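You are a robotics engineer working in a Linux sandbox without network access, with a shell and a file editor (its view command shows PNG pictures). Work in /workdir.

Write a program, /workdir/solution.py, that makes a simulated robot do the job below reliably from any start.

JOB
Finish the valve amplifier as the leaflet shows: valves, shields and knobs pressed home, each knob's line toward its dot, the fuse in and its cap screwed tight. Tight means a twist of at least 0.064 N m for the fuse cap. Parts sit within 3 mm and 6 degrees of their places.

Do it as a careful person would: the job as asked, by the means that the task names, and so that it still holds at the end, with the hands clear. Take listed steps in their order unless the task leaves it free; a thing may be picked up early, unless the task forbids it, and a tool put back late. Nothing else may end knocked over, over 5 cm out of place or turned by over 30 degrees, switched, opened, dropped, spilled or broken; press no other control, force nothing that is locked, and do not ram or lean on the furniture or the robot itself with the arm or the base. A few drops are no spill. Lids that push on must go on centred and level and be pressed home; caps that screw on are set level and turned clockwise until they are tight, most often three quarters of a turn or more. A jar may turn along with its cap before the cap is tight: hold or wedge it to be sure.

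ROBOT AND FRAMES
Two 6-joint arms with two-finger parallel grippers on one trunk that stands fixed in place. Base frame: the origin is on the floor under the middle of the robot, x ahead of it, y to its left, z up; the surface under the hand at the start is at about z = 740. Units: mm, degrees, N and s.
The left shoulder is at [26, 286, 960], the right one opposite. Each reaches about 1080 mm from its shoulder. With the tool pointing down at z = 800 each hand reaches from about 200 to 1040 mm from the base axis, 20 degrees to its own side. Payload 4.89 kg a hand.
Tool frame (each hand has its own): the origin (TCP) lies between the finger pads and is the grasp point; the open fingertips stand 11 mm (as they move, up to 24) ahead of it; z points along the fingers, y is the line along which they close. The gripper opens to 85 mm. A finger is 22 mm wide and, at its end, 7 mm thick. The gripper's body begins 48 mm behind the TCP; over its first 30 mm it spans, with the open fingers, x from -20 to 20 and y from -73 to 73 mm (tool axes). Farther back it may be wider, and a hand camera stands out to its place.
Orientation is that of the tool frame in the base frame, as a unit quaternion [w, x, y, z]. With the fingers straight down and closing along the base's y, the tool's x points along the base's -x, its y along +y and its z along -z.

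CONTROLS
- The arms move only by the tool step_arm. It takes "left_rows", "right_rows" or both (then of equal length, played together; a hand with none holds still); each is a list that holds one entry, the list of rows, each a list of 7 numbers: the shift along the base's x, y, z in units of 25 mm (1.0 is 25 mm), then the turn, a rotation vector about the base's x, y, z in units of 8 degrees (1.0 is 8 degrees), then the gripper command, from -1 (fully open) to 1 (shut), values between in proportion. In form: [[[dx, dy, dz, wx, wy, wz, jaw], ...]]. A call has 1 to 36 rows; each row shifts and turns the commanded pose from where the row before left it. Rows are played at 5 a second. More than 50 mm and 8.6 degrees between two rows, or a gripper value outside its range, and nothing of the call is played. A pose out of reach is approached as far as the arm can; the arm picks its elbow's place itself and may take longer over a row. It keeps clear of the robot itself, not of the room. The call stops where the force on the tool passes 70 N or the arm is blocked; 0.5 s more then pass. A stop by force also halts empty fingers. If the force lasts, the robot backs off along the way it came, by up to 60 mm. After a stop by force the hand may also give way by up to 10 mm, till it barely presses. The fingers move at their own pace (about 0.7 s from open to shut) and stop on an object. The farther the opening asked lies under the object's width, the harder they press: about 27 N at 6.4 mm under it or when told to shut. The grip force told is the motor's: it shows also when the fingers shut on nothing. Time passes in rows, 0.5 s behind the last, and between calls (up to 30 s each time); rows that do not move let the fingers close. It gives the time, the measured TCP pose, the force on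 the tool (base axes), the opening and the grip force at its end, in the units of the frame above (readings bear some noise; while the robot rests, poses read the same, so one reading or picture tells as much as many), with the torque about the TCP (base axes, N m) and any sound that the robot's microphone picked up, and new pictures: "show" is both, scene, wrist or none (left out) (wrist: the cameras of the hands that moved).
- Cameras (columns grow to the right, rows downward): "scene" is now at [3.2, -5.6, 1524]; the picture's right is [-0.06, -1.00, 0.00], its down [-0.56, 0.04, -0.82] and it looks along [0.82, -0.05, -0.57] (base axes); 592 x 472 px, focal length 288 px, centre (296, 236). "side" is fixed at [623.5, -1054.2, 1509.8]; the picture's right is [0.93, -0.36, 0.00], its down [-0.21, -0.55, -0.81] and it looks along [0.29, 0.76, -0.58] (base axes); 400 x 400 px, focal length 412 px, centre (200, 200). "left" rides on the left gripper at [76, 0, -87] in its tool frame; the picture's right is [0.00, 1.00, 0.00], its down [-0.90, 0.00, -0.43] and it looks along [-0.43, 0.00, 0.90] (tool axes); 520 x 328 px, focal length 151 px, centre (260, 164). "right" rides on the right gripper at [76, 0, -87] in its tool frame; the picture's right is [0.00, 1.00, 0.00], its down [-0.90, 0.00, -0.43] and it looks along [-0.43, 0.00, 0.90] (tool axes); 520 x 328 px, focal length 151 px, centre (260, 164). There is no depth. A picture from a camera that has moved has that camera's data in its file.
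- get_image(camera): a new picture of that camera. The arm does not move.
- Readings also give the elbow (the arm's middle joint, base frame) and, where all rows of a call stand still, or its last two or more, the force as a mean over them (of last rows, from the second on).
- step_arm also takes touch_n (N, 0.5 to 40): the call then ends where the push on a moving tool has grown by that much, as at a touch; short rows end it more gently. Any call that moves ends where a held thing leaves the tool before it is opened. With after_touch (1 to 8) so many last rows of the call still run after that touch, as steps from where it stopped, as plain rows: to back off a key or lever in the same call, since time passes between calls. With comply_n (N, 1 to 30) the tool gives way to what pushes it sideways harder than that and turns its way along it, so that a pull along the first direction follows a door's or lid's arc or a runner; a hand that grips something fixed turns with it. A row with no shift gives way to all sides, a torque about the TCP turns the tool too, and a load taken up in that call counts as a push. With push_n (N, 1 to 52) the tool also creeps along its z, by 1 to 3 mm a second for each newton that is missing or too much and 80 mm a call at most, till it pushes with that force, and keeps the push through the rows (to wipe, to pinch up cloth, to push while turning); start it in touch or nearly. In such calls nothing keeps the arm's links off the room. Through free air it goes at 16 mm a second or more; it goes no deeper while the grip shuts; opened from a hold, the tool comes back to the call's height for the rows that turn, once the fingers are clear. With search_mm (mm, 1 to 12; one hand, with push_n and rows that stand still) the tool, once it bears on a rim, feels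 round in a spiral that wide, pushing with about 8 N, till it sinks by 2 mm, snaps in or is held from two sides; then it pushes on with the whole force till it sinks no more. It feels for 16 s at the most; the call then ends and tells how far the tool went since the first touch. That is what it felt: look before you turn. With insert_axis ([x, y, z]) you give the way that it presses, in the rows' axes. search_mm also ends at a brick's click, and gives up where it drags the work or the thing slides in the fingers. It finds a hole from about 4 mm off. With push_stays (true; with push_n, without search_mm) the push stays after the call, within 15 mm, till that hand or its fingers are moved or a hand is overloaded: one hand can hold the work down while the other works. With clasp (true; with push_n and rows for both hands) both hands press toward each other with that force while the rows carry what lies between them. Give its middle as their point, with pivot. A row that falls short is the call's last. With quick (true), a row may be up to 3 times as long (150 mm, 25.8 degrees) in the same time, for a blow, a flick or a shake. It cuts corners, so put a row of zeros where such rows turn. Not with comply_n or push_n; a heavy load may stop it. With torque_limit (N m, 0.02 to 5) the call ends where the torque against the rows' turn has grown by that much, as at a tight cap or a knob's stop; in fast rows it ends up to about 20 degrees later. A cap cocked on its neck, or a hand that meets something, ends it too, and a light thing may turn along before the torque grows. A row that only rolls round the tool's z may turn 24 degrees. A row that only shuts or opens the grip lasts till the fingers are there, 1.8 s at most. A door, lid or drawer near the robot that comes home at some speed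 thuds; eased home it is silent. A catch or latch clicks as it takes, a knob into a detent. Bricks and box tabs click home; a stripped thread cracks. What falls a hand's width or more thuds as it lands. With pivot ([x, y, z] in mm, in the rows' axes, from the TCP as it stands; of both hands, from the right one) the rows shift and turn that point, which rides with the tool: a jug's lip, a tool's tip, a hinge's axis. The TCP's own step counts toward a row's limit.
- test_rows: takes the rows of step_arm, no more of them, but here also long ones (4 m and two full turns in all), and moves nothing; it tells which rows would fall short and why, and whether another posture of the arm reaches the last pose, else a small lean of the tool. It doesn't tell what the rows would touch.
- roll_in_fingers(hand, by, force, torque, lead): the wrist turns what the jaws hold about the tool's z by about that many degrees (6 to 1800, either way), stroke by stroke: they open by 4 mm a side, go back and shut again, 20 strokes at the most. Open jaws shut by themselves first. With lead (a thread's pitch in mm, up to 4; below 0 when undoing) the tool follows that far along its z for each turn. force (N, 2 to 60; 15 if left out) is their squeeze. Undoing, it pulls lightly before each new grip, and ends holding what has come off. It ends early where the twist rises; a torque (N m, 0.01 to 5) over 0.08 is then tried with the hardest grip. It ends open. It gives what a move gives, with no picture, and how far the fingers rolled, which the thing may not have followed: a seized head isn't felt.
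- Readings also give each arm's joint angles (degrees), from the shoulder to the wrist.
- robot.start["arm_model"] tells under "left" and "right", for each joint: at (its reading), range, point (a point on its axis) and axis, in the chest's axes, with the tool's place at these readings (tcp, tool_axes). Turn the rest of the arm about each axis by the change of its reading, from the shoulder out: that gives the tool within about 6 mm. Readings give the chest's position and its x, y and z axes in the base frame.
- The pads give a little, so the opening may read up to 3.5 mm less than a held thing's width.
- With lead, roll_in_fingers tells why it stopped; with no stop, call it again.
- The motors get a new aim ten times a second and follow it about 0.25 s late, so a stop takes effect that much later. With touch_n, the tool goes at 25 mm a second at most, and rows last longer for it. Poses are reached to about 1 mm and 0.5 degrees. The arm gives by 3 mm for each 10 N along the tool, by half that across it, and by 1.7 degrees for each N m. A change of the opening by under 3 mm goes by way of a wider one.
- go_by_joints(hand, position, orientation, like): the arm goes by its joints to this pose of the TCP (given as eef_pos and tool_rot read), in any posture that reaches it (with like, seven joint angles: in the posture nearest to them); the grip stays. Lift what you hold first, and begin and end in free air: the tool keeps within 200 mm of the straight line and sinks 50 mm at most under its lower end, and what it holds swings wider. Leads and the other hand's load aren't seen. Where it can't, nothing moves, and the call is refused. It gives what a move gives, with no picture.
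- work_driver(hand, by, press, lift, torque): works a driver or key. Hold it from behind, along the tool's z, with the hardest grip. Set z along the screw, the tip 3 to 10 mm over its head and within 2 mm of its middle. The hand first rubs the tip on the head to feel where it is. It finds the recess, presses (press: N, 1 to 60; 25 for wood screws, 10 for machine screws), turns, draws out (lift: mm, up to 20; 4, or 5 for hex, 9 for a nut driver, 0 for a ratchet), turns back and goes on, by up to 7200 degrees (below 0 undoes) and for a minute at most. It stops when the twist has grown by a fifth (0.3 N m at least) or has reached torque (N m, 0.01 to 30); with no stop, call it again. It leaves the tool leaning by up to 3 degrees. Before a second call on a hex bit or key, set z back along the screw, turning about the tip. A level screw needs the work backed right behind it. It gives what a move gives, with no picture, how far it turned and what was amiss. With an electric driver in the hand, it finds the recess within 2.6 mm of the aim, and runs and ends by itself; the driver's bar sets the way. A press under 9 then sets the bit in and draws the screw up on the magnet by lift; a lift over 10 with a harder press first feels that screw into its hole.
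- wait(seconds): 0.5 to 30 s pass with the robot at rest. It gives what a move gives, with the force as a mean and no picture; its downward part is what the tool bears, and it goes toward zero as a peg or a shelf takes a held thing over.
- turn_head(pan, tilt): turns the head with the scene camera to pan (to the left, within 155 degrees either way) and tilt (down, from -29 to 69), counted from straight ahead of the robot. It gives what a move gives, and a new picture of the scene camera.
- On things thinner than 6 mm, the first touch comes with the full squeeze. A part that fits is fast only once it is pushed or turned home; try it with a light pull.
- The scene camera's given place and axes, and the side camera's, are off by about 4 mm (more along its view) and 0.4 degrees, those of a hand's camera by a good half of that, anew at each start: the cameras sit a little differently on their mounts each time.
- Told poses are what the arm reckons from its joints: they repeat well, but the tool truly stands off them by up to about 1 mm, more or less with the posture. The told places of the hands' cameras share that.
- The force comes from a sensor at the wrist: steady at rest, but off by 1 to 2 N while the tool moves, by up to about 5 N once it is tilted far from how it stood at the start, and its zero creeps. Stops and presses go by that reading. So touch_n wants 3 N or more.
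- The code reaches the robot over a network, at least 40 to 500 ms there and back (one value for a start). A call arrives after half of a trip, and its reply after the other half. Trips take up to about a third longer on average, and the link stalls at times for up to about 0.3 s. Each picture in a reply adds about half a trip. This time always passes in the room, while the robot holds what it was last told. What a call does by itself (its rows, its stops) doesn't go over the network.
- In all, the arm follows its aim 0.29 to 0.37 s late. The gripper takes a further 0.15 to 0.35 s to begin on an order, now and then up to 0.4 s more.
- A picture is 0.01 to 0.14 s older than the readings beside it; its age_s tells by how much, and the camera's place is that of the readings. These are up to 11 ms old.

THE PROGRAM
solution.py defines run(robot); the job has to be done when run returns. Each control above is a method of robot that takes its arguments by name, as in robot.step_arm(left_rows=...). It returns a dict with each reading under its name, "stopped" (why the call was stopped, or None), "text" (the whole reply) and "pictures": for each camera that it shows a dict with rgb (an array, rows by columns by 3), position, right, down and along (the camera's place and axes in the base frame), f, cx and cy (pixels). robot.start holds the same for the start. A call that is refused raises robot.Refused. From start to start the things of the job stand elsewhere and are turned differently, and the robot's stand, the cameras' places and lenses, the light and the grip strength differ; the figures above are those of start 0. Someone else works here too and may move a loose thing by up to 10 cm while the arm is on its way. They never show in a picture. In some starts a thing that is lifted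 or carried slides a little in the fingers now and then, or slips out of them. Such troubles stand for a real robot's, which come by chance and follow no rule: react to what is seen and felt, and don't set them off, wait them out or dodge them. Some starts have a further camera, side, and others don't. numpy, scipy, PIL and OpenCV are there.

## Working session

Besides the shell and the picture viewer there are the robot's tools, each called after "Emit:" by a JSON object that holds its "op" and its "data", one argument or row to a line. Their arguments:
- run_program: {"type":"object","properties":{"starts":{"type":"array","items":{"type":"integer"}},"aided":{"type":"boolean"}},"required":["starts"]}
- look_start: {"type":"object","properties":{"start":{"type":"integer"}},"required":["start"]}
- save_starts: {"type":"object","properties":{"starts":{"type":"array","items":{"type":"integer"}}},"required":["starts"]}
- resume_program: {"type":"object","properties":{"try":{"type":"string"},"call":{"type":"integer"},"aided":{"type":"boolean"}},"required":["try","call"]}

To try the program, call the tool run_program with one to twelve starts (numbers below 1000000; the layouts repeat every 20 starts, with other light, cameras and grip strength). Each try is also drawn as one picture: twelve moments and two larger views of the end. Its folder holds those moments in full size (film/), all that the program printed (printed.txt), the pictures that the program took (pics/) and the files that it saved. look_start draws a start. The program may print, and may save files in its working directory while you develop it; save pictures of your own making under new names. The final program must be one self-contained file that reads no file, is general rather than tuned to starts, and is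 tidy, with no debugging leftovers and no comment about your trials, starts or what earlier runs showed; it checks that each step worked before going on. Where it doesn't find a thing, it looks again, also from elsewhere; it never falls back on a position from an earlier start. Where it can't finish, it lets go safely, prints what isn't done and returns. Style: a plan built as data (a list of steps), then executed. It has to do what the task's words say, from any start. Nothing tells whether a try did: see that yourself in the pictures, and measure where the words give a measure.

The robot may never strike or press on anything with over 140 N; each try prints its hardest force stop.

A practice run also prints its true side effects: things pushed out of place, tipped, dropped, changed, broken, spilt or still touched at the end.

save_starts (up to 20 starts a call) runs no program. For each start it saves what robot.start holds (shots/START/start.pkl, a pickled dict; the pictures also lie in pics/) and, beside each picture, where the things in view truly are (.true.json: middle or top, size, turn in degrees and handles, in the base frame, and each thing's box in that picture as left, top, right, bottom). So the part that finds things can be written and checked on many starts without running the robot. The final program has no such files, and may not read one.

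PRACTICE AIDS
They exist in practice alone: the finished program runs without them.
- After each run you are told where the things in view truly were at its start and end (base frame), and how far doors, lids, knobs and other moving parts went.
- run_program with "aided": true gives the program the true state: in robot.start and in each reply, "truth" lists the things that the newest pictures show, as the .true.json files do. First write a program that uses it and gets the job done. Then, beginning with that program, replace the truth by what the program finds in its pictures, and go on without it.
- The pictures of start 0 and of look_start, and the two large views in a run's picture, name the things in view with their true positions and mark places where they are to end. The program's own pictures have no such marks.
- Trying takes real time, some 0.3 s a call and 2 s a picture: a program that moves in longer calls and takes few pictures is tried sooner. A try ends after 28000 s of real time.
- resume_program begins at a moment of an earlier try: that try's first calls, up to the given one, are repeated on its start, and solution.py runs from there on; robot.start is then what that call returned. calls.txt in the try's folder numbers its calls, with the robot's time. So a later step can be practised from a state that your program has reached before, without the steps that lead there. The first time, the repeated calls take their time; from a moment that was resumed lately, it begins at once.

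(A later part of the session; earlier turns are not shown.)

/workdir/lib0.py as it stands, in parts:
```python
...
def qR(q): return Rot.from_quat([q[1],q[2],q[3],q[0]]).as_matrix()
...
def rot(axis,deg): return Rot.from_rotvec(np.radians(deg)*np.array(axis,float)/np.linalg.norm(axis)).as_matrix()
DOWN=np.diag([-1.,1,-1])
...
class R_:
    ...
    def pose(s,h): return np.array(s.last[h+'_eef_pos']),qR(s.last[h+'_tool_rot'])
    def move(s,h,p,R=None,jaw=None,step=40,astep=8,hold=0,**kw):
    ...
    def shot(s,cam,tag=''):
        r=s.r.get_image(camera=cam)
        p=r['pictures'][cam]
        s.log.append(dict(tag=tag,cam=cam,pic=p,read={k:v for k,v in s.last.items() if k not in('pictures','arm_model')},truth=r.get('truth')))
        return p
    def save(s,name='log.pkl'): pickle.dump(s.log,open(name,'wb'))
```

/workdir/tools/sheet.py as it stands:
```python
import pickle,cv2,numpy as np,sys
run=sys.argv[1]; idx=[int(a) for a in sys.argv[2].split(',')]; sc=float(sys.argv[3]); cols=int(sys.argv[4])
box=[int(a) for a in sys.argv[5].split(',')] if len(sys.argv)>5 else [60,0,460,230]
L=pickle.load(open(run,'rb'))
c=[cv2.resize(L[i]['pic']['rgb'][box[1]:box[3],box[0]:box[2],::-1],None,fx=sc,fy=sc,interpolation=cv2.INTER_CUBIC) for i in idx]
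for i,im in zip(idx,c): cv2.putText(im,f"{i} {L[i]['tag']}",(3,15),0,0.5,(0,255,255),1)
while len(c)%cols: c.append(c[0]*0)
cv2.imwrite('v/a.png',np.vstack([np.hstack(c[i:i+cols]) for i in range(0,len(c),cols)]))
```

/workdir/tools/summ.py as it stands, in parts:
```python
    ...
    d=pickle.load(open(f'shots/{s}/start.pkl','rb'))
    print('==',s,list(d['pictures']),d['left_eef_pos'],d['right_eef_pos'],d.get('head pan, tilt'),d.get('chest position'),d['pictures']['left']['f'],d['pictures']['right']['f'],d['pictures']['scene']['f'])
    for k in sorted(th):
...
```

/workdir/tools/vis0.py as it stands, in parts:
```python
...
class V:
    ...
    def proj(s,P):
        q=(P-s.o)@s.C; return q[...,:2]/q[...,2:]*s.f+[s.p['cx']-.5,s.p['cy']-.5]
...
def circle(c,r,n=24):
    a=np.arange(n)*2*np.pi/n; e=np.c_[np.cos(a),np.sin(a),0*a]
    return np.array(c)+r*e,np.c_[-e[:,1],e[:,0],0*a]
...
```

View /workdir/v/a.png

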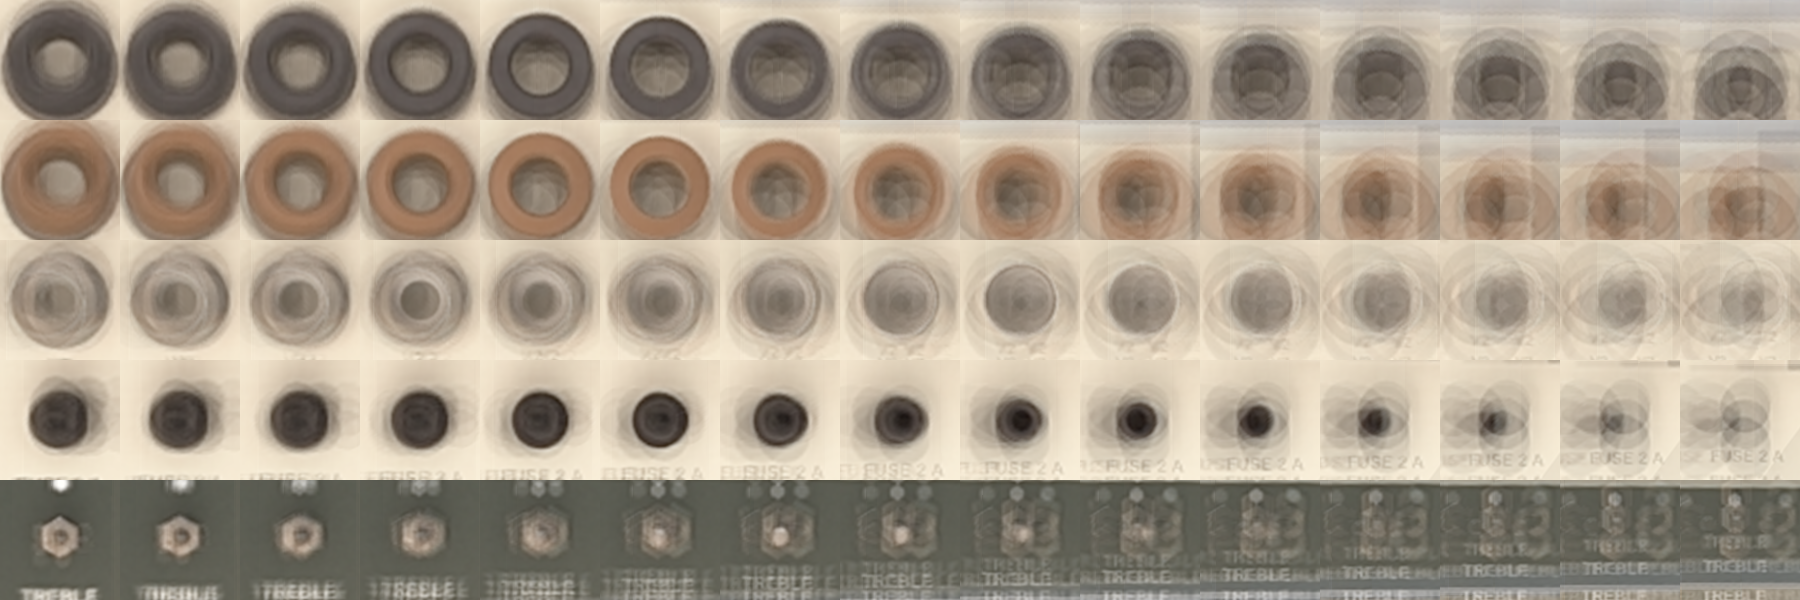

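```bash
cd /workdir; cat lib0.py > solution.py; cat >> solution.py <<'E'
def brief(r,h,tag):
    d=r.last
    print(tag,'t',d['time'],d[h+'_eef_pos'],d[h+'_tool_rot'],'F',d[h+'_ft_force'],'T',d[h+'_ft_torque'],'open',d[h+'_opening'],d[h+'_finger_force'],d['stopped'],[l for l in d['text'].split('\n') if not l.startswith(('left_','right_','time','chest','head'))])
def exact(r,h,p,R,n=3,tag=None,**kw):
    for i in range(n):
        r.move(h,p,R,**kw)
        if tag: brief(r,h,tag)
def truth(r,name):
    t=r.r.get_image(camera='side')['truth']
    print([(x['name'],x['centre'],x['tilt'],x['foot_top_z']) for x in t if name in x['name']])
def run(robot):
    r=R_(robot); h='left'
    r.move('right',[600,-100,1050],DOWN,jaw=0.2)
    R=rot(X,-80)@rot(Z,90)@DOWN
    r.move(h,[600,200,1050],DOWN)
    r.move(h,[600,130,1040],R); r.shot(h,'grip')
    r.move('right',[600,-100,1050],rot(Z,90)@DOWN,jaw=0.2); r.shot(h,'grip')
    r.move('right',[600,-100,1050],rot(Z,90)@DOWN,jaw=-1,hold=5); r.shot(h,'grip')
    r.move('right',[500,-400,1050],DOWN)
    r.move(h,[600,282,1050],DOWN)
    exact(r,h,[676,282,900],DOWN,4,'fine',jaw=-0.2)
    exact(r,h,[676,282,815],DOWN,2,'down')
    r.move(h,r.pose(h)[0],jaw=1,hold=5); brief(r,h,'grip'); r.shot(h,'held')
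    r.move(h,[676,282,940],DOWN); brief(r,h,'up'); r.shot(h,'held')
    r.move(h,[818,-8,940],DOWN)
    exact(r,h,[818,-8,880],DOWN,3,'over'); r.shot(h,'over')
    for i in range(14):
        r.last=robot.step_arm(left_rows=[[[0,0,-2/25,0,0,0,1],[0,0,0,0,0,0,1],[0,0,0,0,0,0,1]]]); brief(r,h,'ins')
        if r.last['left_ft_force'][2]>35: break
    r.shot(h,'in'); truth(r,'power')
    r.last=robot.step_arm(left_rows=[[[0,0,0,0,0,0,1]]*5],push_n=30); brief(r,h,'push')
    r.move(h,r.pose(h)[0],jaw=-0.2,hold=5); brief(r,h,'open')
    r.move(h,[818,-8,960],DOWN); truth(r,'power')
    # small valve with search
    r.move(h,[735,225,960],DOWN,jaw=0)
    exact(r,h,[735,225,860],DOWN,2)
    exact(r,h,[735,225,815],DOWN,2,'down')
    r.move(h,r.pose(h)[0],jaw=1,hold=5); brief(r,h,'grip')
    r.move(h,[735,225,930],DOWN); brief(r,h,'up'); r.shot(h,'held')
    r.move(h,[752,45,930],DOWN)
    exact(r,h,[753,46,875],DOWN,3,'over'); r.shot(h,'over')
    r.last=robot.step_arm(left_rows=[[[0,0,0,0,0,0,1]]*5],push_n=20,search_mm=4); brief(r,h,'search')
    r.last=robot.step_arm(left_rows=[[[0,0,0,0,0,0,1]]*5],push_n=30); brief(r,h,'push')
    r.move(h,r.pose(h)[0],jaw=0,hold=5); brief(r,h,'open')
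    r.move(h,[752,45,960],DOWN); truth(r,'small')
    r.save()
E
```

```text
(no output)
```

Emit:
{"op": "run_program", "data": {
  "starts": [0],
  "aided": true
}}

```text
start 0: the program ran to its end; ended at 102 s after 63 calls; force stops 0; side effects: none; picture: runs/005_start0/film.png
truly, at the start (base frame, mm): power valve middle [676.0, 282.0, 799.0], turned 83.0 degrees; power valve middle [906.0, -11.0, 799.0], turned 127.0 degrees; rectifier valve middle [906.0, 101.0, 789.0], turned -60.0 degrees; small valve middle [735.0, 225.0, 788.0], turned -90.0 degrees; small valve middle [800.0, 225.0, 788.0], turned -90.0 degrees; small valve middle [865.0, 225.0, 788.0], turned -90.0 degrees; valve shield middle [921.0, -102.0, 781.0], turned -124.0 degrees; valve shield middle [900.0, -227.0, 781.0], turned 43.0 degrees; valve shield middle [932.0, -379.0, 781.0], turned -180.0 degrees; fuse cap middle [923.0, -469.0, 761.0], turned -142.0 degrees; control knob middle [784.0, -310.0, 758.0], turned -102.0 degrees; control knob middle [776.0, -408.0, 758.0], turned 26.0 degrees; control knob middle [735.0, -536.0, 749.0], turned -103.0 degrees; control knob middle [659.0, -440.0, 758.0], turned 16.0 degrees; amplifier chassis middle [760.0, -70.0, 800.0], turned -90.0 degrees; valve rack middle [785.0, 195.0, 757.0], turned -90.0 degrees
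truly, at the end (base frame, mm): amplifier fuse middle [688.0, 196.0, 769.0], turned -90.0 degrees; power valve middle [818.0, -8.0, 844.0], turned 83.0 degrees; power valve middle [906.0, -11.0, 799.0], turned 127.0 degrees; rectifier valve middle [906.0, 101.0, 789.0], turned -60.0 degrees; small valve middle [753.0, 45.0, 823.0], turned -90.0 degrees; small valve middle [800.0, 225.0, 788.0], turned -90.0 degrees; small valve middle [865.0, 225.0, 788.0], turned -90.0 degrees; valve shield middle [921.0, -102.0, 781.0], turned -124.0 degrees; valve shield middle [900.0, -227.0, 781.0], turned 43.0 degrees; valve shield middle [932.0, -379.0, 781.0], turned -180.0 degrees; fuse cap middle [923.0, -469.0, 761.0], turned -142.0 degrees; control knob middle [784.0, -310.0, 758.0], turned -102.0 degrees; control knob middle [776.0, -408.0, 758.0], turned 26.0 degrees; control knob middle [735.0, -536.0, 749.0], turned -103.0 degrees; control knob middle [659.0, -440.0, 758.0], turned 16.0 degrees; amplifier chassis middle [760.0, -70.0, 800.0], turned -90.0 degrees
wer valve', [818.0, -8.0, 844.0], 0, [794.0, 894.0]), ('power valve', [906.0, -11.0, 799.0], 0, [749.0, 849.0])]
down t 78.3 [735.4, 224.8, 815.6] [-0.003, 0.001, 1.0, -0.001] F [0.3, -0.1, 0.1] T [0.02, 0.04, 0.0] open 42.3 0.1 None ["left joints allow a turn about the tool's z of: [180.0, -170.0]"]
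down t 79.5 [734.3, 225.7, 814.7] [0.002, 0.001, 1.0, 0.002] F [-0.5, 0.3, 0.5] T [-0.03, -0.07, 0.0] open 42.3 0.0 None ["left joints allow a turn about the tool's z of: [180.0, -170.0]"]
grip t 82.0 [734.4, 225.6, 814.6] [0.002, 0.001, 1.0, 0.002] F [-0.6, -0.7, 0.7] T [0.07, -0.08, 0.0] open 20.7 26.3 None ["left joints allow a turn about the tool's z of: [180.0, -170.0]"]
up t 83.5 [735.2, 224.5, 930.2] [-0.001, 0.001, 1.0, -0.002] F [-0.2, 0.0, 0.6] T [0.01, -0.04, 0.0] open 20.7 27.0 None ["left joints allow a turn about the tool's z of: [180.0, -170.0]"]
over t 87.1 [752.7, 45.8, 875.8] [0.0, 0.001, 1.0, 0.002] F [0.1, -0.1, 0.1] T [0.01, 0.01, 0.01] open 20.7 26.7 None ["left joints allow a turn about the tool's z of: [190.0, -150.0]"]
over t 88.2 [754.0, 46.2, 874.4] [0.0, -0.004, 1.0, -0.003] F [0.0, 0.6, 0.3] T [-0.07, 0.01, 0.01] open 20.7 26.9 None ["left joints allow a turn about the tool's z of: [190.0, -150.0]"]
over t 89.3 [752.4, 46.2, 875.5] [0.0, 0.001, 1.0, 0.002] F [0.2, -0.1, -0.2] T [0.01, 0.02, 0.0] open 20.7 27.0 None ["left joints allow a turn about the tool's z of: [190.0, -150.0]"]
search t 94.4 [752.2, 44.6, 849.2] [-0.004, 0.001, 1.0, 0.0] F [-1.0, -0.7, 1.7] T [0.13, -0.12, 0.01] open 20.7 26.9 stopped in row 5 (left hand): it sank and bears again, or is held from two sides; the commanded pose is now the measured one ["left joints allow a turn about the tool's z of: [190.0, -150.0]", 'the left tool went since the first touch: [-0.1, -0.9, -8.6]', 'heard: snap', 'stopped in row 5 (left hand): it sank and bears again, or is held from two sides; the commanded pose is now the measured one']
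push t 96.3 [752.7, 44.1, 848.4] [-0.002, 0.001, 1.0, 0.0] F [-6.9, 2.6, 27.9] T [0.22, 0.11, 0.01] open 20.7 26.3 None ["left joints allow a turn about the tool's z of: [190.0, -150.0]"]
open t 99.7 [752.8, 44.1, 848.6] [-0.003, 0.001, 1.0, 0.0] F [-0.4, -1.1, 0.1] T [0.15, -0.05, 0.0] open 42.8 0.1 None ["left joints allow a turn about the tool's z of: [190.0, -150.0]"]
[('small valve', [753.0, 45.0, 823.0], 2, [794.0, 853.0]), ('small valve', [800.0, 225.0, 788.0], 0, [759.0, 817.0]), ('small valve', [865.0, 225.0, 788.0], 0, [759.0, 817.0])]
```

```bash
cd /workdir; d=$(ls -d runs/*|tail -1); cat $d/printed.txt | cut -c1-420; python3 tools/sheet.py $d/log.pkl 0,1,2,4,5,7 1.15 3 0,0,520,328
```

```text
fine t 23.3 [676.1, 281.7, 899.6] [-0.001, 0.001, 1.0, 0.0] F [-0.7, -0.2, 0.7] T [0.04, -0.1, 0.0] open 51.2 0.0 None ["left joints allow a turn about the tool's z of: [170.0, -170.0]"]
fine t 24.4 [676.1, 281.7, 899.4] [0.0, 0.001, 1.0, -0.001] F [-0.5, 0.1, 0.2] T [0.0, -0.08, 0.0] open 51.2 0.0 None ["left joints allow a turn about the tool's z of: [170.0, -170.0]"]
fine t 25.5 [676.2, 282.5, 900.4] [0.0, 0.001, 1.0, -0.001] F [-0.2, -0.2, 0.2] T [0.05, -0.02, 0.0] open 51.2 0.0 None ["left joints allow a turn about the tool's z of: [170.0, -170.0]"]
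fine t 26.6 [676.2, 281.7, 900.4] [0.0, -0.004, 1.0, 0.004] F [0.2, -0.4, 0.4] T [0.08, 0.03, 0.0] open 51.2 0.1 None ["left joints allow a turn about the tool's z of: [170.0, -170.0]"]
down t 28.2 [675.4, 281.8, 814.7] [0.001, 0.001, 1.0, -0.001] F [0.1, 0.2, 0.8] T [-0.02, -0.01, 0.0] open 51.2 0.0 None ["left joints allow a turn about the tool's z of: [170.0, -170.0]"]
down t 29.3 [676.3, 282.6, 814.4] [0.001, 0.001, 1.0, -0.001] F [0.2, -0.3, 0.6] T [0.06, 0.02, 0.01] open 51.2 0.0 None ["left joints allow a turn about the tool's z of: [170.0, -170.0]"]
grip t 32.1 [676.3, 282.5, 814.6] [0.001, 0.001, 1.0, -0.001] F [-0.6, 0.0, 0.4] T [0.01, -0.1, 0.01] open 29.7 26.8 None ["left joints allow a turn about the tool's z of: [170.0, -170.0]"]
up t 34.4 [675.6, 281.4, 939.8] [0.0, 0.001, 1.0, -0.001] F [-0.8, 0.2, -0.5] T [-0.02, -0.12, 0.0] open 29.7 26.9 None ["left joints allow a turn about the tool's z of: [170.0, -170.0]"]
over t 39.2 [819.0, -8.0, 879.2] [0.0, 0.001, 1.0, 0.001] F [-0.2, 0.5, -0.1] T [-0.05, -0.04, 0.0] open 29.7 27.5 None ["left joints allow a turn about the tool's z of: [190.0, -150.0]"]
over t 40.3 [817.6, -8.1, 880.3] [-0.001, -0.003, 1.0, 0.001] F [0.1, -0.1, -0.8] T [0.03, 0.02, 0.0] open 29.7 26.6 None ["left joints allow a turn about the tool's z of: [190.0, -150.0]"]
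over t 41.5 [817.7, -8.0, 879.6] [0.004, 0.001, 1.0, -0.003] F [0.1, -0.5, -0.8] T [0.09, 0.01, 0.0] open 29.7 26.5 None ["left joints allow a turn about the tool's z of: [190.0, -150.0]"]
ins t 43.5 [817.9, -7.9, 877.7] [0.004, 0.001, 1.0, -0.003] F [0.3, 0.3, 0.1] T [-0.02, 0.05, 0.01] open 29.7 26.7 None ["left joints allow a turn about the tool's z of: [190.0, -150.0]"]
ins t 45.1 [817.8, -8.1, 875.2] [0.004, 0.001, 1.0, -0.003] F [0.1, -0.4, -0.3] T [0.07, 0.01, 0.0] open 29.7 26.2 None ["left joints allow a turn about the tool's z of: [190.0, -150.0]"]
ins t 46.6 [817.8, -8.0, 874.1] [0.004, 0.001, 1.0, -0.003] F [-0.5, -0.3, -0.2] T [0.06, -0.07, 0.0] open 29.7 26.8 None ["left joints allow a turn about the tool's z of: [190.0, -150.0]"]
ins t 48.1 [817.7, -8.0, 871.9] [0.004, 0.001, 1.0, -0.003] F [-0.4, -0.5, -0.4] T [0.08, -0.06, 0.01] open 29.7 26.8 None ["left joints allow a turn about the tool's z of: [190.0, -150.0]"]
ins t 49.6 [818.0, -8.0, 869.7] [0.003, 0.001, 1.0, -0.003] F [0.1, 1.2, -0.2] T [0.03, -0.01, 0.0] open 29.7 26.5 None ["left joints allow a turn about the tool's z of: [190.0, -150.0]"]
ins t 51.1 [817.8, -7.9, 868.4] [0.004, 0.001, 1.0, -0.004] F [0.2, 0.5, 2.3] T [0.05, 0.02, 0.0] open 29.7 26.7 None ["left joints allow a turn about the tool's z of: [190.0, -150.0]"]
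ins t 52.7 [817.8, -7.8, 867.5] [0.004, 0.001, 1.0, -0.004] F [-0.3, 0.4, 4.7] T [0.05, 0.01, 0.01] open 29.7 26.9 None ["left joints allow a turn about the tool's z of: [190.0, -150.0]"]
ins t 54.3 [817.5, -8.0, 865.8] [0.004, 0.001, 1.0, -0.004] F [-0.2, 0.6, 4.5] T [0.04, 0.05, 0.01] open 29.7 26.8 None ["left joints allow a turn about the tool's z of: [190.0, -150.0]"]
ins t 55.8 [817.5, -8.0, 865.3] [0.004, 0.001, 1.0, -0.004] F [-1.0, 0.8, 7.1] T [0.04, 0.03, 0.0] open 29.7 26.7 None ["left joints allow a turn about the tool's z of: [190.0, -150.0]"]
ins t 57.3 [817.8, -7.9, 864.7] [0.004, 0.001, 1.0, -0.004] F [-1.4, 1.2, 9.3] T [0.02, 0.06, -0.01] open 29.7 26.9 None ["left joints allow a turn about the tool's z of: [190.0, -150.0]"]
ins t 58.8 [817.6, -8.0, 864.1] [0.004, 0.001, 1.0, -0.004] F [-2.1, 1.3, 12.1] T [0.08, 0.08, 0.0] open 29.7 26.6 None ["left joints allow a turn about the tool's z of: [190.0, -150.0]"]
ins t 60.3 [817.9, -8.0, 863.4] [0.004, 0.001, 1.0, -0.004] F [-2.5, 1.2, 13.7] T [0.12, 0.08, 0.0] open 29.7 26.8 None ["left joints allow a turn about the tool's z of: [190.0, -150.0]"]
ins t 61.9 [817.8, -7.9, 859.5] [0.004, 0.001, 1.0, -0.003] F [-1.8, 0.3, 12.0] T [0.18, 0.04, 0.01] open 29.7 26.6 None ["left joints allow a turn about the tool's z of: [190.0, -150.0]", 'heard: snap']
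ins t 63.4 [817.9, -8.0, 859.4] [0.004, 0.001, 1.0, -0.003] F [-2.2, 1.0, 15.2] T [0.17, 0.15, 0.02] open 29.7 27.1 None ["left joints allow a turn about the tool's z of: [190.0, -150.0]"]
[('power valve', [818.0, -8.0, 844.0], 1, [794.0, 894.0]), ('power valve', [906.0, -11.0, 799.0], 0, [749.0, 849.0])]
push t 66.5 [818.0, -8.4, 859.1] [0.006, 0.0, 1.0, -0.003] F [-5.3, 2.9, 29.4] T [0.16, 0.15, 0.02] open 29.7 26.9 None ["left joints allow a turn about the tool's z of: [190.0, -150.0]"]
open t 70.0 [818.0, -8.4, 859.2] [0.006, 0.0, 1.0, -0.003] F [0.0, 0.0, -0.1] T [0.02, -0.01, 0.0] open 51.5 0.1 None ["left joints allow a turn about the tool's z of: [190.0, -150.0]"]
[('power valve', [818.0, -8.0, 844.0], 0, [794.0, 894.0]), ('power valve', [906.0, -11.0, 799.0], 0, [749.0, 849.0])]
down t 78.3 [735.4, 224.8, 815.6] [-0.003, 0.001, 1.0, -0.001] F [0.3, -0.1, 0.1] T [0.02, 0.04, 0.0] open 42.3 0.1 None ["left joints allow a turn about the tool's z of: [180.0, -170.0]"]
down t 79.5 [734.3, 225.7, 814.7] [0.002, 0.001, 1.0, 0.002] F [-0.5, 0.3, 0.5] T [-0.03, -0.07, 0.0] open 42.3 0.0 None ["left joints allow a turn about the tool's z of: [180.0, -170.0]"]
grip t 82.0 [734.4, 225.6, 814.6] [0.002, 0.001, 1.0, 0.002] F [-0.6, -0.7, 0.7] T [0.07, -0.08, 0.0] open 20.7 26.3 None ["left joints allow a turn about the tool's z of: [180.0, -170.0]"]
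up t 83.5 [735.2, 224.5, 930.2] [-0.001, 0.001, 1.0, -0.002] F [-0.2, 0.0, 0.6] T [0.01, -0.04, 0.0] open 20.7 27.0 None ["left joints allow a turn about the tool's z of: [180.0, -170.0]"]
over t 87.1 [752.7, 45.8, 875.8] [0.0, 0.001, 1.0, 0.002] F [0.1, -0.1, 0.1] T [0.01, 0.01, 0.01] open 20.7 26.7 None ["left joints allow a turn about the tool's z of: [190.0, -150.0]"]
over t 88.2 [754.0, 46.2, 874.4] [0.0, -0.004, 1.0, -0.003] F [0.0, 0.6, 0.3] T [-0.07, 0.01, 0.01] open 20.7 26.9 None ["left joints allow a turn about the tool's z of: [190.0, -150.0]"]
over t 89.3 [752.4, 46.2, 875.5] [0.0, 0.001, 1.0, 0.002] F [0.2, -0.1, -0.2] T [0.01, 0.02, 0.0] open 20.7 27.0 None ["left joints allow a turn about the tool's z of: [190.0, -150.0]"]
search t 94.4 [752.2, 44.6, 849.2] [-0.004, 0.001, 1.0, 0.0] F [-1.0, -0.7, 1.7] T [0.13, -0.12, 0.01] open 20.7 26.9 stopped in row 5 (left hand): it sank and bears again, or is held from two sides; the commanded pose is now the measured one ["left joints allow a turn about the tool's z of: [190.0, -150.0]", 'the left tool went since the first touch: [-0.1, -0.9, -8.6]', 'heard: snap', 'stopped in row 5 (left hand):
push t 96.3 [752.7, 44.1, 848.4] [-0.002, 0.001, 1.0, 0.0] F [-6.9, 2.6, 27.9] T [0.22, 0.11, 0.01] open 20.7 26.3 None ["left joints allow a turn about the tool's z of: [190.0, -150.0]"]
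open t 99.7 [752.8, 44.1, 848.6] [-0.003, 0.001, 1.0, 0.0] F [-0.4, -1.1, 0.1] T [0.15, -0.05, 0.0] open 42.8 0.1 None ["left joints allow a turn about the tool's z of: [190.0, -150.0]"]
[('small valve', [753.0, 45.0, 823.0], 2, [794.0, 853.0]), ('small valve', [800.0, 225.0, 788.0], 0, [759.0, 817.0]), ('small valve', [865.0, 225.0, 788.0], 0, [759.0, 817.0])]
```

View /workdir/v/a.png

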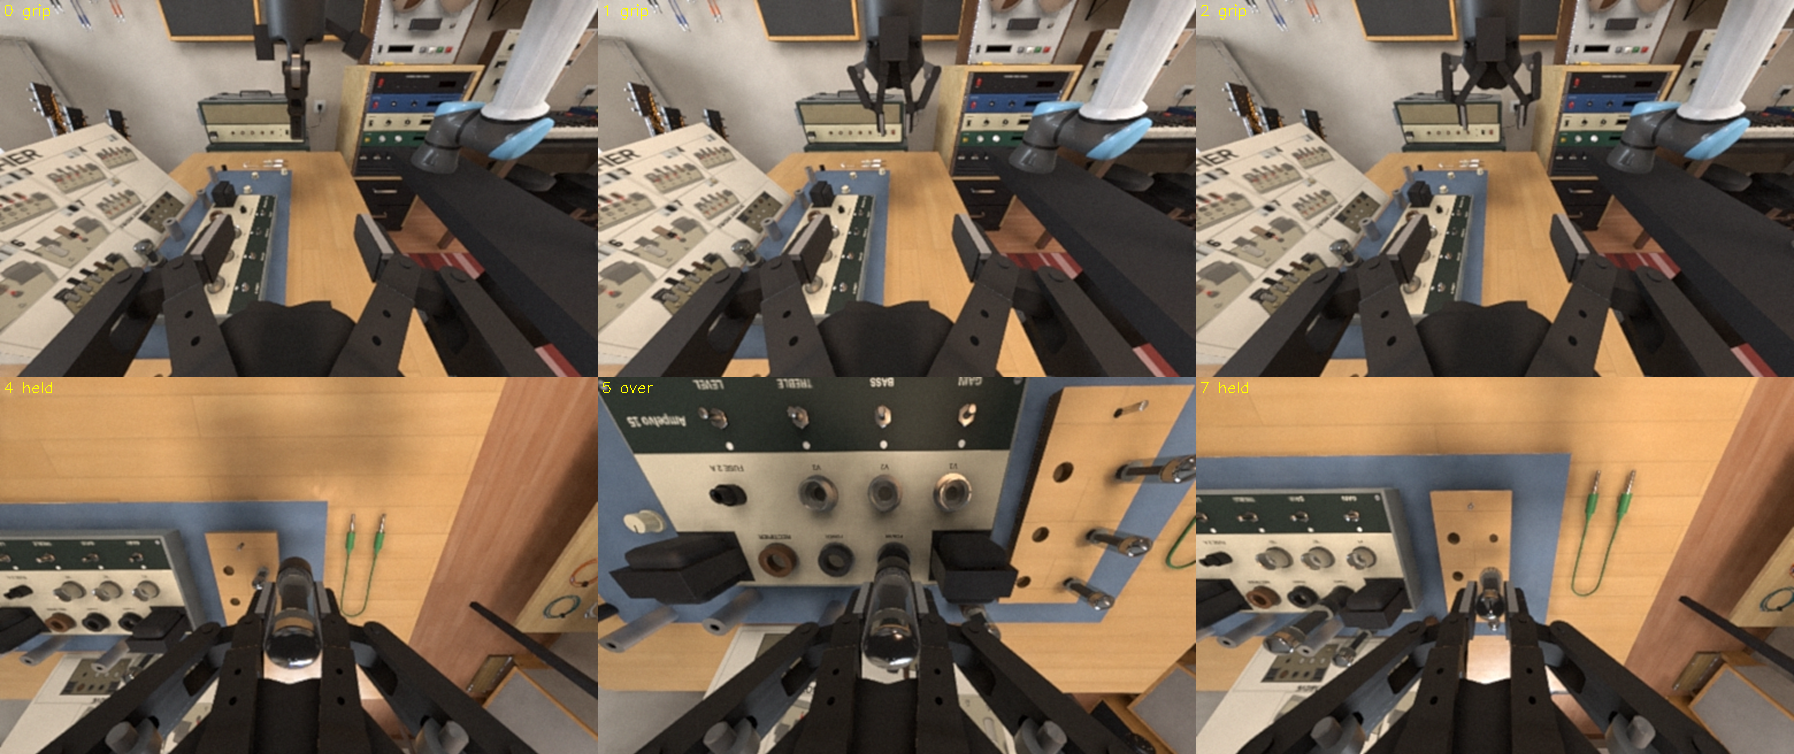

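```bash
cd /workdir; cat > tools/grip.py <<'E'
from vis0 import *
L=pickle.load(open('runs/005_start0/log.pkl','rb'))
out=[]
for i,ax in ((0,0),(1,1),(2,1)):
    v=V(L[i]['pic']); p=np.array(L[i]['read']['right_eef_pos']); R=qR(L[i]['read']['right_tool_rot'])
    a=np.arange(-110,110,.4); z=np.arange(-150,40,.4); A,Zz=np.meshgrid(a,z)
    P=np.zeros(A.shape+(3,)); P[...,ax]=A; P[...,2]=Zz
    uv=v.proj(P@R.T+p).astype(np.float32)
    im=(255*(np.clip(cv2.remap(v.img,uv[...,0],uv[...,1],cv2.INTER_CUBIC),0,255)/255)**.6).astype(np.uint8)[:,:,::-1].copy()
    for x in range(-100,101,20):
        for zz in range(-140,41,20): cv2.circle(im,(int((x+110)/.4),int((zz+150)/.4)),1,(0,255,255))
        cv2.putText(im,str(x),(int((x+110)/.4)-10,12),0,.4,(0,255,255))
    for zz in range(-140,41,20): cv2.putText(im,str(zz),(0,int((zz+150)/.4)),0,.4,(0,255,255))
    out.append(im); print(R.T@(v.o-p))
cv2.imwrite('v/a.png',np.hstack(out))
E
python3 tools/grip.py
```

```text
[ -0.99404121 303.05878808 -77.79404121]
[-302.91362675   -2.89657001  -77.3306835 ]
[-302.48823946   -0.98823946  -79.22940345]
```

View /workdir/v/a.png

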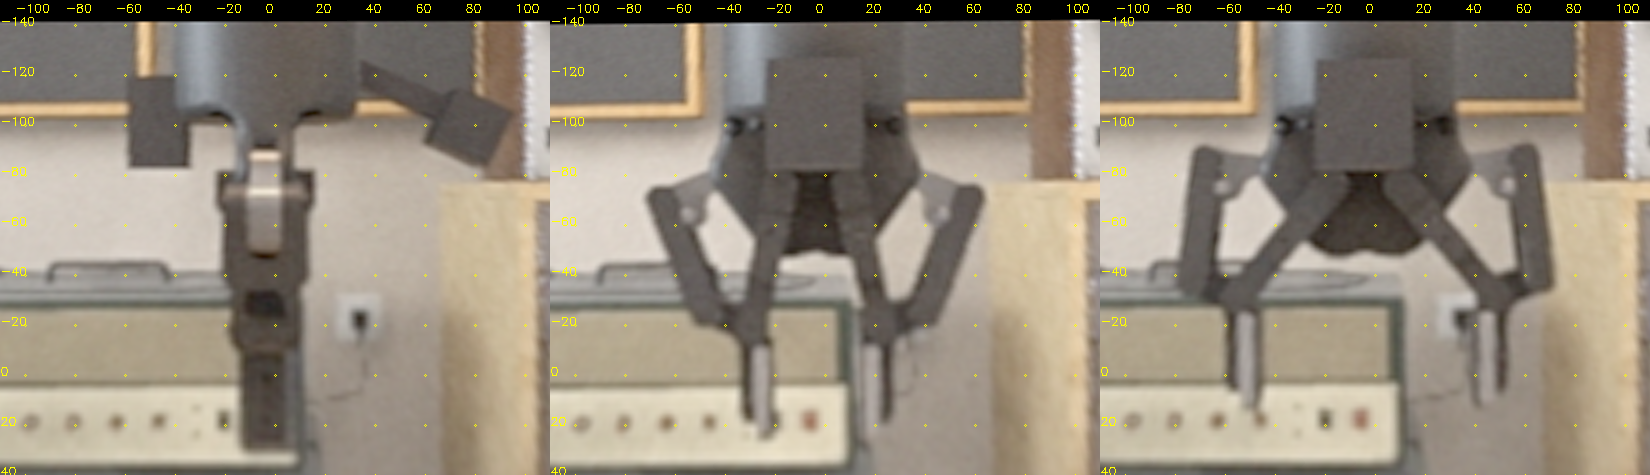

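```bash
cd /workdir; tail -2 runs/005_start0/calls.txt; cat >> lib0.py <<'E'
def brief(r,h,tag):
    d=r.last; w=np.degrees(Rot.from_matrix(qR(d[h+'_tool_rot'])@DOWN.T).as_rotvec()).round(1)
    print(tag,d[h+'_eef_pos'],w,'F',d[h+'_ft_force'],'T',d[h+'_ft_torque'][2],'op',d[h+'_opening'],[l[:110] for l in d['text'].split('\n') if not l.startswith(('left_','right_','time','chest','head','left joints','right joints'))] or '')
def exact(r,h,p,R,n=3,tag=None,**kw):
    for i in range(n):
        r.move(h,p,R,**kw)
        if tag: brief(r,h,tag)
def truth(r,name,cam='side'):
    t=r.r.get_image(camera=cam)['truth']
    print([(x['name'],x['centre'],x['yaw'],x['tilt'],x['foot_top_z']) for x in t if name in x['name']])
def rows(r,h,rw,tag=None,**kw):
    r.last=r.r.step_arm(**{h+'_rows':[[[float(a) for a in [x[0]/25,x[1]/25,x[2]/25,x[3]/8,x[4]/8,x[5]/8,r.jaw[h]]] for x in rw]]},**kw)
    if tag: brief(r,h,tag)
O=[0]*6
def jaw(r,h,j,tag=None):
    r.jaw[h]=j; rows(r,h,[O]*3,tag)
E
cat lib0.py > solution.py; cat >> solution.py <<'E'
def run(robot):
    r=R_(robot); h='left'
    rows(r,h,[O],'start')
    for i in range(5): rows(r,h,[[.5,0,0,0,0,0]],'x+.5')
    for i in range(4): rows(r,h,[[0,-.5,0,0,0,0],O,O],'y-.5h')
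    for i in range(4): rows(r,h,[[0,0,0,.2,0,0],O,O],'wx')
    for i in range(4): rows(r,h,[[0,0,10,0,0,0]]*2,'z20')
    for i in range(4): rows(r,h,[[0,0,-2,0,0,0]]*10,'z-20 slow')
    for i in range(3): rows(r,h,[[0,0,-2,0,0,0]]*2,'z-4 touch',touch_n=5)
    r.move(h,[600,400,1000],DOWN)
    h='right'
    r.move(h,[900,-227,950],DOWN,jaw=-.2)
    exact(r,h,[900,-227,850],DOWN,1);exact(r,h,[900,-227,800],DOWN,1,'at')
    jaw(r,h,1,'grip')
    r.move(h,[900,-227,970],DOWN); r.move(h,[752,45,970],DOWN); exact(r,h,[752,45,912],DOWN,2,'over'); r.shot(h,'shield')
    rows(r,h,[O]*5,'search',push_n=25,search_mm=4)
    rows(r,h,[O]*5,'push',push_n=25)
    jaw(r,h,-.2); r.move(h,[752,45,970],DOWN); truth(r,'shield')
    r.move(h,[688,195,970],DOWN,jaw=.4); exact(r,h,[688,195.5,830],DOWN,1); r.shot(h,'fuse'); exact(r,h,[688,195.5,801],DOWN,1,'at')
    jaw(r,h,1,'grip'); r.move(h,[688,195,920],DOWN);r.move(h,[688,-155,920],DOWN); r.shot(h,'fuse'); r.move(h,[752,-155,920],DOWN)
    exact(r,h,[752,-155,872],DOWN,2,'over'); r.shot(h,'fuse')
    rows(r,h,[O]*5,'search',push_n=12,search_mm=4); r.shot(h,'fuse')
    jaw(r,h,.4); r.move(h,[752,-155,880],DOWN); r.shot(h,'fuse'); truth(r,'fuse',h)
    r.move(h,[752,-155,950],DOWN,jaw=0); r.move(h,[923,-469,950],DOWN); exact(r,h,[923,-469,810],DOWN,1); exact(r,h,[923,-469,779],DOWN,1,'at')
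    jaw(r,h,1,'grip'); r.move(h,[923,-469,930],DOWN); r.shot(h,'cap'); r.move(h,[752,-155,930],DOWN);exact(r,h,[752,-155,862],DOWN,2,'over')
    rows(r,h,[O]*5,'search',push_n=8,search_mm=4); r.shot(h,'cap'); truth(r,'fuse')
    for i in range(4):
        r.last=robot.roll_in_fingers(hand=h,by=180,force=15,torque=0.08,lead=1.5); brief(r,h,'roll'); print(r.last['text'][-300:]); truth(r,'fuse')
    r.save()
E
```

```text
62 101.2 s step_arm
63 101.5 s get_image
```

Emit:
{"op": "resume_program", "data": {
  "try": "runs/005_start0",
  "call": 73,
  "aided": true
}}

```text
refused: call: 1 to 63 in that try
```

Emit:
{"op": "resume_program", "data": {
  "try": "runs/005_start0",
  "call": 62,
  "aided": true
}}

```text
start 0: the program ran to its end; ended at 306 s after 79 calls; force stops 0; side effects: none; picture: runs/006_start0/film.png
truly, at the start (base frame, mm): power valve middle [676.0, 282.0, 799.0], turned 83.0 degrees; power valve middle [906.0, -11.0, 799.0], turned 127.0 degrees; rectifier valve middle [906.0, 101.0, 789.0], turned -60.0 degrees; small valve middle [735.0, 225.0, 788.0], turned -90.0 degrees; small valve middle [800.0, 225.0, 788.0], turned -90.0 degrees; small valve middle [865.0, 225.0, 788.0], turned -90.0 degrees; valve shield middle [921.0, -102.0, 781.0], turned -124.0 degrees; valve shield middle [900.0, -227.0, 781.0], turned 43.0 degrees; valve shield middle [932.0, -379.0, 781.0], turned -180.0 degrees; fuse cap middle [923.0, -469.0, 761.0], turned -142.0 degrees; control knob middle [784.0, -310.0, 758.0], turned -102.0 degrees; control knob middle [776.0, -408.0, 758.0], turned 26.0 degrees; control knob middle [735.0, -536.0, 749.0], turned -103.0 degrees; control knob middle [659.0, -440.0, 758.0], turned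 16.0 degrees; amplifier chassis middle [760.0, -70.0, 800.0], turned -90.0 degrees; valve rack middle [785.0, 195.0, 757.0], turned -90.0 degrees
truly, at the end (base frame, mm): power valve middle [818.0, -8.0, 844.0], turned 83.0 degrees; power valve middle [906.0, -11.0, 799.0], turned 127.0 degrees; rectifier valve middle [906.0, 101.0, 789.0], turned -60.0 degrees; small valve middle [753.0, 45.0, 823.0], turned -90.0 degrees; small valve middle [800.0, 225.0, 788.0], turned -90.0 degrees; small valve middle [865.0, 225.0, 788.0], turned -90.0 degrees; valve shield middle [921.0, -102.0, 781.0], turned -124.0 degrees; valve shield middle [752.0, 45.0, 829.0], turned 44.0 degrees; valve shield middle [932.0, -379.0, 781.0], turned -180.0 degrees; fuse cap middle [752.0, -155.0, 819.0], turned -137.0 degrees; control knob middle [784.0, -310.0, 758.0], turned -102.0 degrees; control knob middle [776.0, -408.0, 758.0], turned 26.0 degrees; control knob middle [735.0, -536.0, 749.0], turned -103.0 degrees; control knob middle [659.0, -440.0, 758.0], turned 16.0 degrees; amplifier chassis middle [760.0, -70.0, 800.0], turned -90.0 degrees; amplifier project board middle [790.0, -70.0, 744.0], turned -90.0 degrees
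2.9, -468.8, 778.4] [ 0.  -0.1  0. ] F [0.5, 0.2, 0.2] T -0.02 op 22.7 
over [752.1, -154.9, 862.5] [0.  0.1 0. ] F [0.7, 0.0, -0.5] T -0.02 op 22.7 
over [752.1, -154.8, 861.6] [0.  0.1 0. ] F [0.8, 0.6, -0.2] T -0.01 op 22.7 
search [751.8, -155.7, 838.0] [ 0.2 -0.3 -0.6] F [1.1, -0.3, -0.2] T -0.01 op 22.7 ['the right tool went since the first touch: [-0.3, -0.1, -0.1]', 'stopped in row 5 (right hand): it sank and bears again, or is held from two sides; the commanded pose is now t']
[('fuse cap', [752.0, -155.0, 821.0], -141.0, 0, [809.0, 834.0])]
roll [752.3, -155.7, 838.0] [ 0.7 -0.5 -0.5] F [0.3, 0.2, 0.1] T -0.01 op 34.7 ['fingers rolled: 180.0', 'strokes: 3']
_opening: 34.7
right_finger_force: 0.1
right_joint angles: [10.3, 42.3, 0.0, 77.6, 120.4, 89.4, 10.7]
right_elbow: [339.8, -362.0, 1273.8]
chest position: [-0.1, -0.1, 960.0]
chest axes: [[1.0, 0.0, 0.0], [0.0, 1.0, 0.0], [0.0, 0.0, 1.0]]
head pan, tilt: [-3.6, 34.4]
fingers rolled: 180.0
strokes: 3
[('fuse cap', [752.0, -155.0, 821.0], 41.0, 0, [808.0, 833.0])]
roll [752.6, -155.9, 837.9] [ 0.8 -0.7 -0.7] F [0.4, 0.8, -0.7] T 0.0 op 34.7 ['fingers rolled: 180.0', 'strokes: 3']
_opening: 34.7
right_finger_force: 0.1
right_joint angles: [10.2, 42.2, 0.0, 77.8, 120.9, 89.3, 11.0]
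right_elbow: [340.1, -362.0, 1275.1]
chest position: [-0.1, -0.1, 960.0]
chest axes: [[1.0, 0.0, 0.0], [0.0, 1.0, 0.0], [0.0, 0.0, 1.0]]
head pan, tilt: [-3.6, 34.4]
fingers rolled: 180.0
strokes: 3
[('fuse cap', [752.0, -155.0, 820.0], -139.0, 0, [807.0, 832.0])]
roll [751.7, -156.0, 837.5] [ 0.9 -1.1 -0.7] F [0.5, 0.4, -0.1] T -0.02 op 34.7 ['fingers rolled: 180.0', 'strokes: 3']
_opening: 34.7
right_finger_force: 0.1
right_joint angles: [10.3, 42.0, 0.0, 78.5, 121.9, 89.3, 11.0]
right_elbow: [338.3, -363.0, 1276.0]
chest position: [-0.1, -0.1, 960.0]
chest axes: [[1.0, 0.0, 0.0], [0.0, 1.0, 0.0], [0.0, 0.0, 1.0]]
head pan, tilt: [-3.6, 34.4]
fingers rolled: 180.0
strokes: 3
[('fuse cap', [752.0, -155.0, 819.0], 42.0, 0, [807.0, 832.0])]
roll [751.7, -155.8, 836.9] [ 0.9 -1.3 -0.6] F [-0.1, -0.2, -0.1] T -0.02 op 34.7 ['fingers rolled: 180.0', 'strokes: 3']
_opening: 34.7
right_finger_force: 0.1
right_joint angles: [10.3, 42.0, 0.0, 78.7, 122.1, 89.4, 10.8]
right_elbow: [338.1, -362.1, 1276.1]
chest position: [-0.1, -0.1, 960.0]
chest axes: [[1.0, 0.0, 0.0], [0.0, 1.0, 0.0], [0.0, 0.0, 1.0]]
head pan, tilt: [-3.6, 34.4]
fingers rolled: 180.0
strokes: 3
[('fuse cap', [752.0, -155.0, 819.0], -137.0, 0, [806.0, 831.0])]
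```

```bash
cd /workdir; d=$(ls -d runs/*|tail -1); head -c 6500 $d/printed.txt; python3 tools/sheet.py $d/log.pkl 0,1,2,3,4,5,6,7 2.8 4 180,70,340,230
```

```text
start [751.7, 45.7, 944.8] [-0.3  0.5 -0.1] F [-0.2, 0.0, 0.0] T 0.0 op 84.8 
x+.5 [751.7, 45.8, 944.9] [-0.3  0.5 -0.1] F [0.2, 0.2, -0.4] T 0.0 op 84.8 
x+.5 [752.6, 45.6, 944.8] [-0.3  0.5 -0.1] F [-0.2, -0.7, -0.4] T 0.0 op 84.8 
x+.5 [752.6, 45.6, 944.9] [-0.3  0.5 -0.1] F [-0.4, -0.4, -0.3] T 0.0 op 84.8 
x+.5 [753.7, 45.4, 944.8] [-0.3  0.5 -0.1] F [-1.3, 0.1, -0.1] T 0.0 op 84.8 
x+.5 [753.6, 45.4, 944.8] [-0.3  0.5 -0.1] F [-1.1, -0.1, 0.3] T 0.01 op 84.8 
y-.5h [754.4, 45.4, 945.0] [-0.3  0.5 -0.1] F [-0.9, 0.3, 0.3] T 0.0 op 84.8 
y-.5h [754.4, 44.4, 945.1] [-0.3  0.5 -0.1] F [-0.8, -0.1, 0.5] T 0.0 op 84.8 
y-.5h [754.4, 44.4, 945.1] [-0.3  0.5 -0.1] F [-0.3, -0.2, 0.0] T 0.0 op 84.8 
y-.5h [754.4, 43.4, 944.9] [-0.3  0.5 -0.1] F [-0.4, -0.2, 0.3] T 0.0 op 84.8 
wx [754.4, 43.4, 944.9] [-0.3  0.5 -0.1] F [-0.6, 0.0, -0.2] T 0.0 op 84.8 
wx [754.3, 43.3, 944.9] [ 0.2  0.3 -0.1] F [-0.5, 0.0, 0.6] T 0.0 op 84.8 
wx [754.4, 43.3, 944.9] [ 0.2  0.3 -0.1] F [-0.1, 0.0, 0.2] T 0.0 op 84.8 
wx [754.4, 43.3, 945.0] [ 0.7  0.3 -0.1] F [0.3, -0.6, -0.1] T 0.0 op 84.8 
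z20 [754.3, 43.1, 965.1] [ 0.7  0.3 -0.1] F [-0.4, 0.1, -0.3] T -0.01 op 84.8 
z20 [754.2, 43.5, 984.6] [ 0.7  0.3 -0.1] F [0.2, 0.0, 0.0] T -0.01 op 84.8 
z20 [754.0, 43.4, 1004.6] [ 0.7  0.3 -0.1] F [0.1, 0.6, -0.5] T -0.01 op 84.8 
z20 [753.9, 43.3, 1024.3] [ 0.7  0.3 -0.1] F [-0.1, -0.6, -0.9] T 0.0 op 84.8 
z-20 slow [754.1, 43.1, 1004.6] [ 0.7  0.3 -0.1] F [-0.6, -0.7, 0.8] T -0.01 op 84.8 
z-20 slow [754.0, 43.3, 984.7] [ 0.7  0.3 -0.1] F [0.2, -0.8, 1.1] T 0.0 op 84.8 
z-20 slow [754.0, 43.4, 964.9] [ 0.7  0.3 -0.1] F [-0.4, -0.4, 0.8] T 0.01 op 84.8 
z-20 slow [754.1, 43.4, 944.8] [ 0.7  0.3 -0.1] F [0.1, -0.8, 0.2] T 0.0 op 84.8 
z-4 touch [754.2, 43.6, 940.9] [ 0.7  0.3 -0.1] F [-0.4, -0.6, 0.7] T 0.0 op 84.8 
z-4 touch [754.1, 43.3, 937.1] [ 0.7  0.3 -0.1] F [0.0, -0.4, 0.0] T 0.0 op 84.8 
z-4 touch [754.0, 43.2, 933.0] [ 0.7  0.3 -0.1] F [0.4, -0.9, 0.6] T 0.0 op 84.8 
at [900.0, -226.4, 799.9] [-0.3  0.5 -0.3] F [0.3, 0.3, -0.3] T -0.02 op 50.7 
grip [900.0, -226.5, 799.9] [-0.3  0.5 -0.3] F [0.6, -0.2, -0.7] T 0.0 op 28.3 
over [751.7, 45.2, 911.6] [0.  0.  0.1] F [0.4, 0.7, 0.2] T -0.02 op 28.3 
over [751.6, 45.2, 911.4] [0.  0.  0.1] F [0.8, 0.4, 0.3] T -0.01 op 28.3 
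search [752.3, 44.5, 848.3] [-0.1  0.3 -0.3] F [0.1, 0.4, 1.4] T -0.01 op 28.3 ['the right tool went since the first touch: [0.4, -0.2, -0.7]', 'heard: snap', 'stopped in row 5 (right hand): it sank and bears again, or is held from two sides; the commanded pose is now t']
push [753.2, 44.5, 841.2] [-0.1  0.  -0.3] F [-0.1, -2.6, 14.5] T -0.02 op 28.0 
[('valve shield', [921.0, -102.0, 781.0], -124.0, 0, [749.0, 812.0]), ('valve shield', [752.0, 45.0, 829.0], 44.0, 0, [797.0, 861.0]), ('valve shield', [932.0, -379.0, 781.0], -180.0, 0, [749.0, 812.0])]
at [688.2, 195.6, 801.8] [-0.1 -0.3  0. ] F [-0.4, -0.2, 0.1] T 0.0 op 25.2 
grip [688.1, 195.5, 801.7] [-0.1 -0.3  0. ] F [0.3, -0.3, -0.1] T 0.0 op 6.4 
over [751.9, -154.5, 871.8] [ 0.  -0.1  0. ] F [0.8, -0.2, 0.0] T -0.01 op 6.4 
over [751.6, -155.4, 871.6] [0.1 0.5 0. ] F [-0.1, 0.5, 0.1] T -0.01 op 6.4 
search [752.6, -157.1, 841.3] [0.9 0.6 0.1] F [0.0, 1.0, 0.9] T -0.02 op 6.4 ['the right tool went since the first touch: [0.3, -1.7, -0.3]', 'stopped in row 5 (right hand): it sank and bears again, or is held from two sides; the commanded pose is now t']
[('amplifier fuse', [752.0, -155.0, 809.0], -90.0, 0, [793.0, 825.0]), ('fuse cap', [923.0, -469.0, 761.0], -142.0, 0, [749.0, 774.0])]
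at [923.0, -468.7, 778.9] [ 0.  -0.1  0. ] F [-0.1, 0.2, 0.2] T -0.02 op 42.8 
grip [922.9, -468.8, 778.4] [ 0.  -0.1  0. ] F [0.5, 0.2, 0.2] T -0.02 op 22.7 
over [752.1, -154.9, 862.5] [0.  0.1 0. ] F [0.7, 0.0, -0.5] T -0.02 op 22.7 
over [752.1, -154.8, 861.6] [0.  0.1 0. ] F [0.8, 0.6, -0.2] T -0.01 op 22.7 
search [751.8, -155.7, 838.0] [ 0.2 -0.3 -0.6] F [1.1, -0.3, -0.2] T -0.01 op 22.7 ['the right tool went since the first touch: [-0.3, -0.1, -0.1]', 'stopped in row 5 (right hand): it sank and bears again, or is held from two sides; the commanded pose is now t']
[('fuse cap', [752.0, -155.0, 821.0], -141.0, 0, [809.0, 834.0])]
roll [752.3, -155.7, 838.0] [ 0.7 -0.5 -0.5] F [0.3, 0.2, 0.1] T -0.01 op 34.7 ['fingers rolled: 180.0', 'strokes: 3']
_opening: 34.7
right_finger_force: 0.1
right_joint angles: [10.3, 42.3, 0.0, 77.6, 120.4, 89.4, 10.7]
right_elbow: [339.8, -362.0, 1273.8]
chest position: [-0.1, -0.1, 960.0]
chest axes: [[1.0, 0.0, 0.0], [0.0, 1.0, 0.0], [0.0, 0.0, 1.0]]
head pan, tilt: [-3.6, 34.4]
fingers rolled: 180.0
strokes: 3
[('fuse cap', [752.0, -155.0, 821.0], 41.0, 0, [808.0, 833.0])]
roll [752.6, -155.9, 837.9] [ 0.8 -0.7 -0.7] F [0.4, 0.8, -0.7] T 0.0 op 34.7 ['fingers rolled: 180.0', 'strokes: 3']
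_opening: 34.7
right_finger_force: 0.1
right_joint angles: [10.2, 42.2, 0.0, 77.8, 120.9, 89.3, 11.0]
right_elbow: [340.1, -362.0, 1275.1]
chest position: [-0.1, -0.1, 960.0]
chest axes: [[1.0, 0.0, 0.0], [0.0, 1.0, 0.0], [0.0, 0.0, 1.0]]
head pan, tilt: [-3.6, 34.4]
fingers rolled: 180.0
strokes: 3
[('fuse cap', [752.0, -155.0, 820.0], -139.0, 0, [807.0, 832.0])]
roll [751.7, -156.0, 837.5] [ 0.9 -1.1 -0.7] F [0.5, 0.4, -0.1] T -0.02 op 34.7 ['fingers rolled: 180.0', 'strokes: 3']
_opening: 34.7
right_finger_force: 0.1
right_joint angles: [10.3, 42.0, 0.0, 78.5, 121.9, 89.3, 11.0]
right_elbow: [338.3, -363.0, 1276.0]
chest position: [-0.1, -0.1, 960.0]
chest axes: [[1.0, 0.0, 0.0], [0.0, 1.0, 0.0], [0.0, 0.0, 1.0]]
head pan, tilt: [-3.6, 34.4]
fingers rolled: 180.0
strokes: 3
[('fuse cap', [752.0, -155.0, 819.0], 42.0, 0, [807.0, 832.0])]
roll [751.7, -155.8, 836.9] [ 0.9 -1.3 -0.6] F [-0.1, -0.2, -0.1] T -0.02 op 34.7 ['fingers rolled: 180.0', 'strokes: 3']
_opening: 34.7
right_finger_force: 0.1
right_joint angles: [10.3, 42.0, 0.0, 78.7, 122.1, 89.4, 10.8]
right_elbow: [338.1, -362.1, 1276.1]
chest position: [-0.1, -0.1, 960.0]
chest axes: [[1.0, 0.0, 0.0], [0.0, 1.0, 0.0], [0.0, 0.0, 1.0]]
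head pan, tilt: [-3.6, 34.4]
fingers rolled: 180.0
strokes: 3
[('fuse cap', [752.0, -155.0, 819.0], -137.0, 0, [806.0, 831.0])]
```

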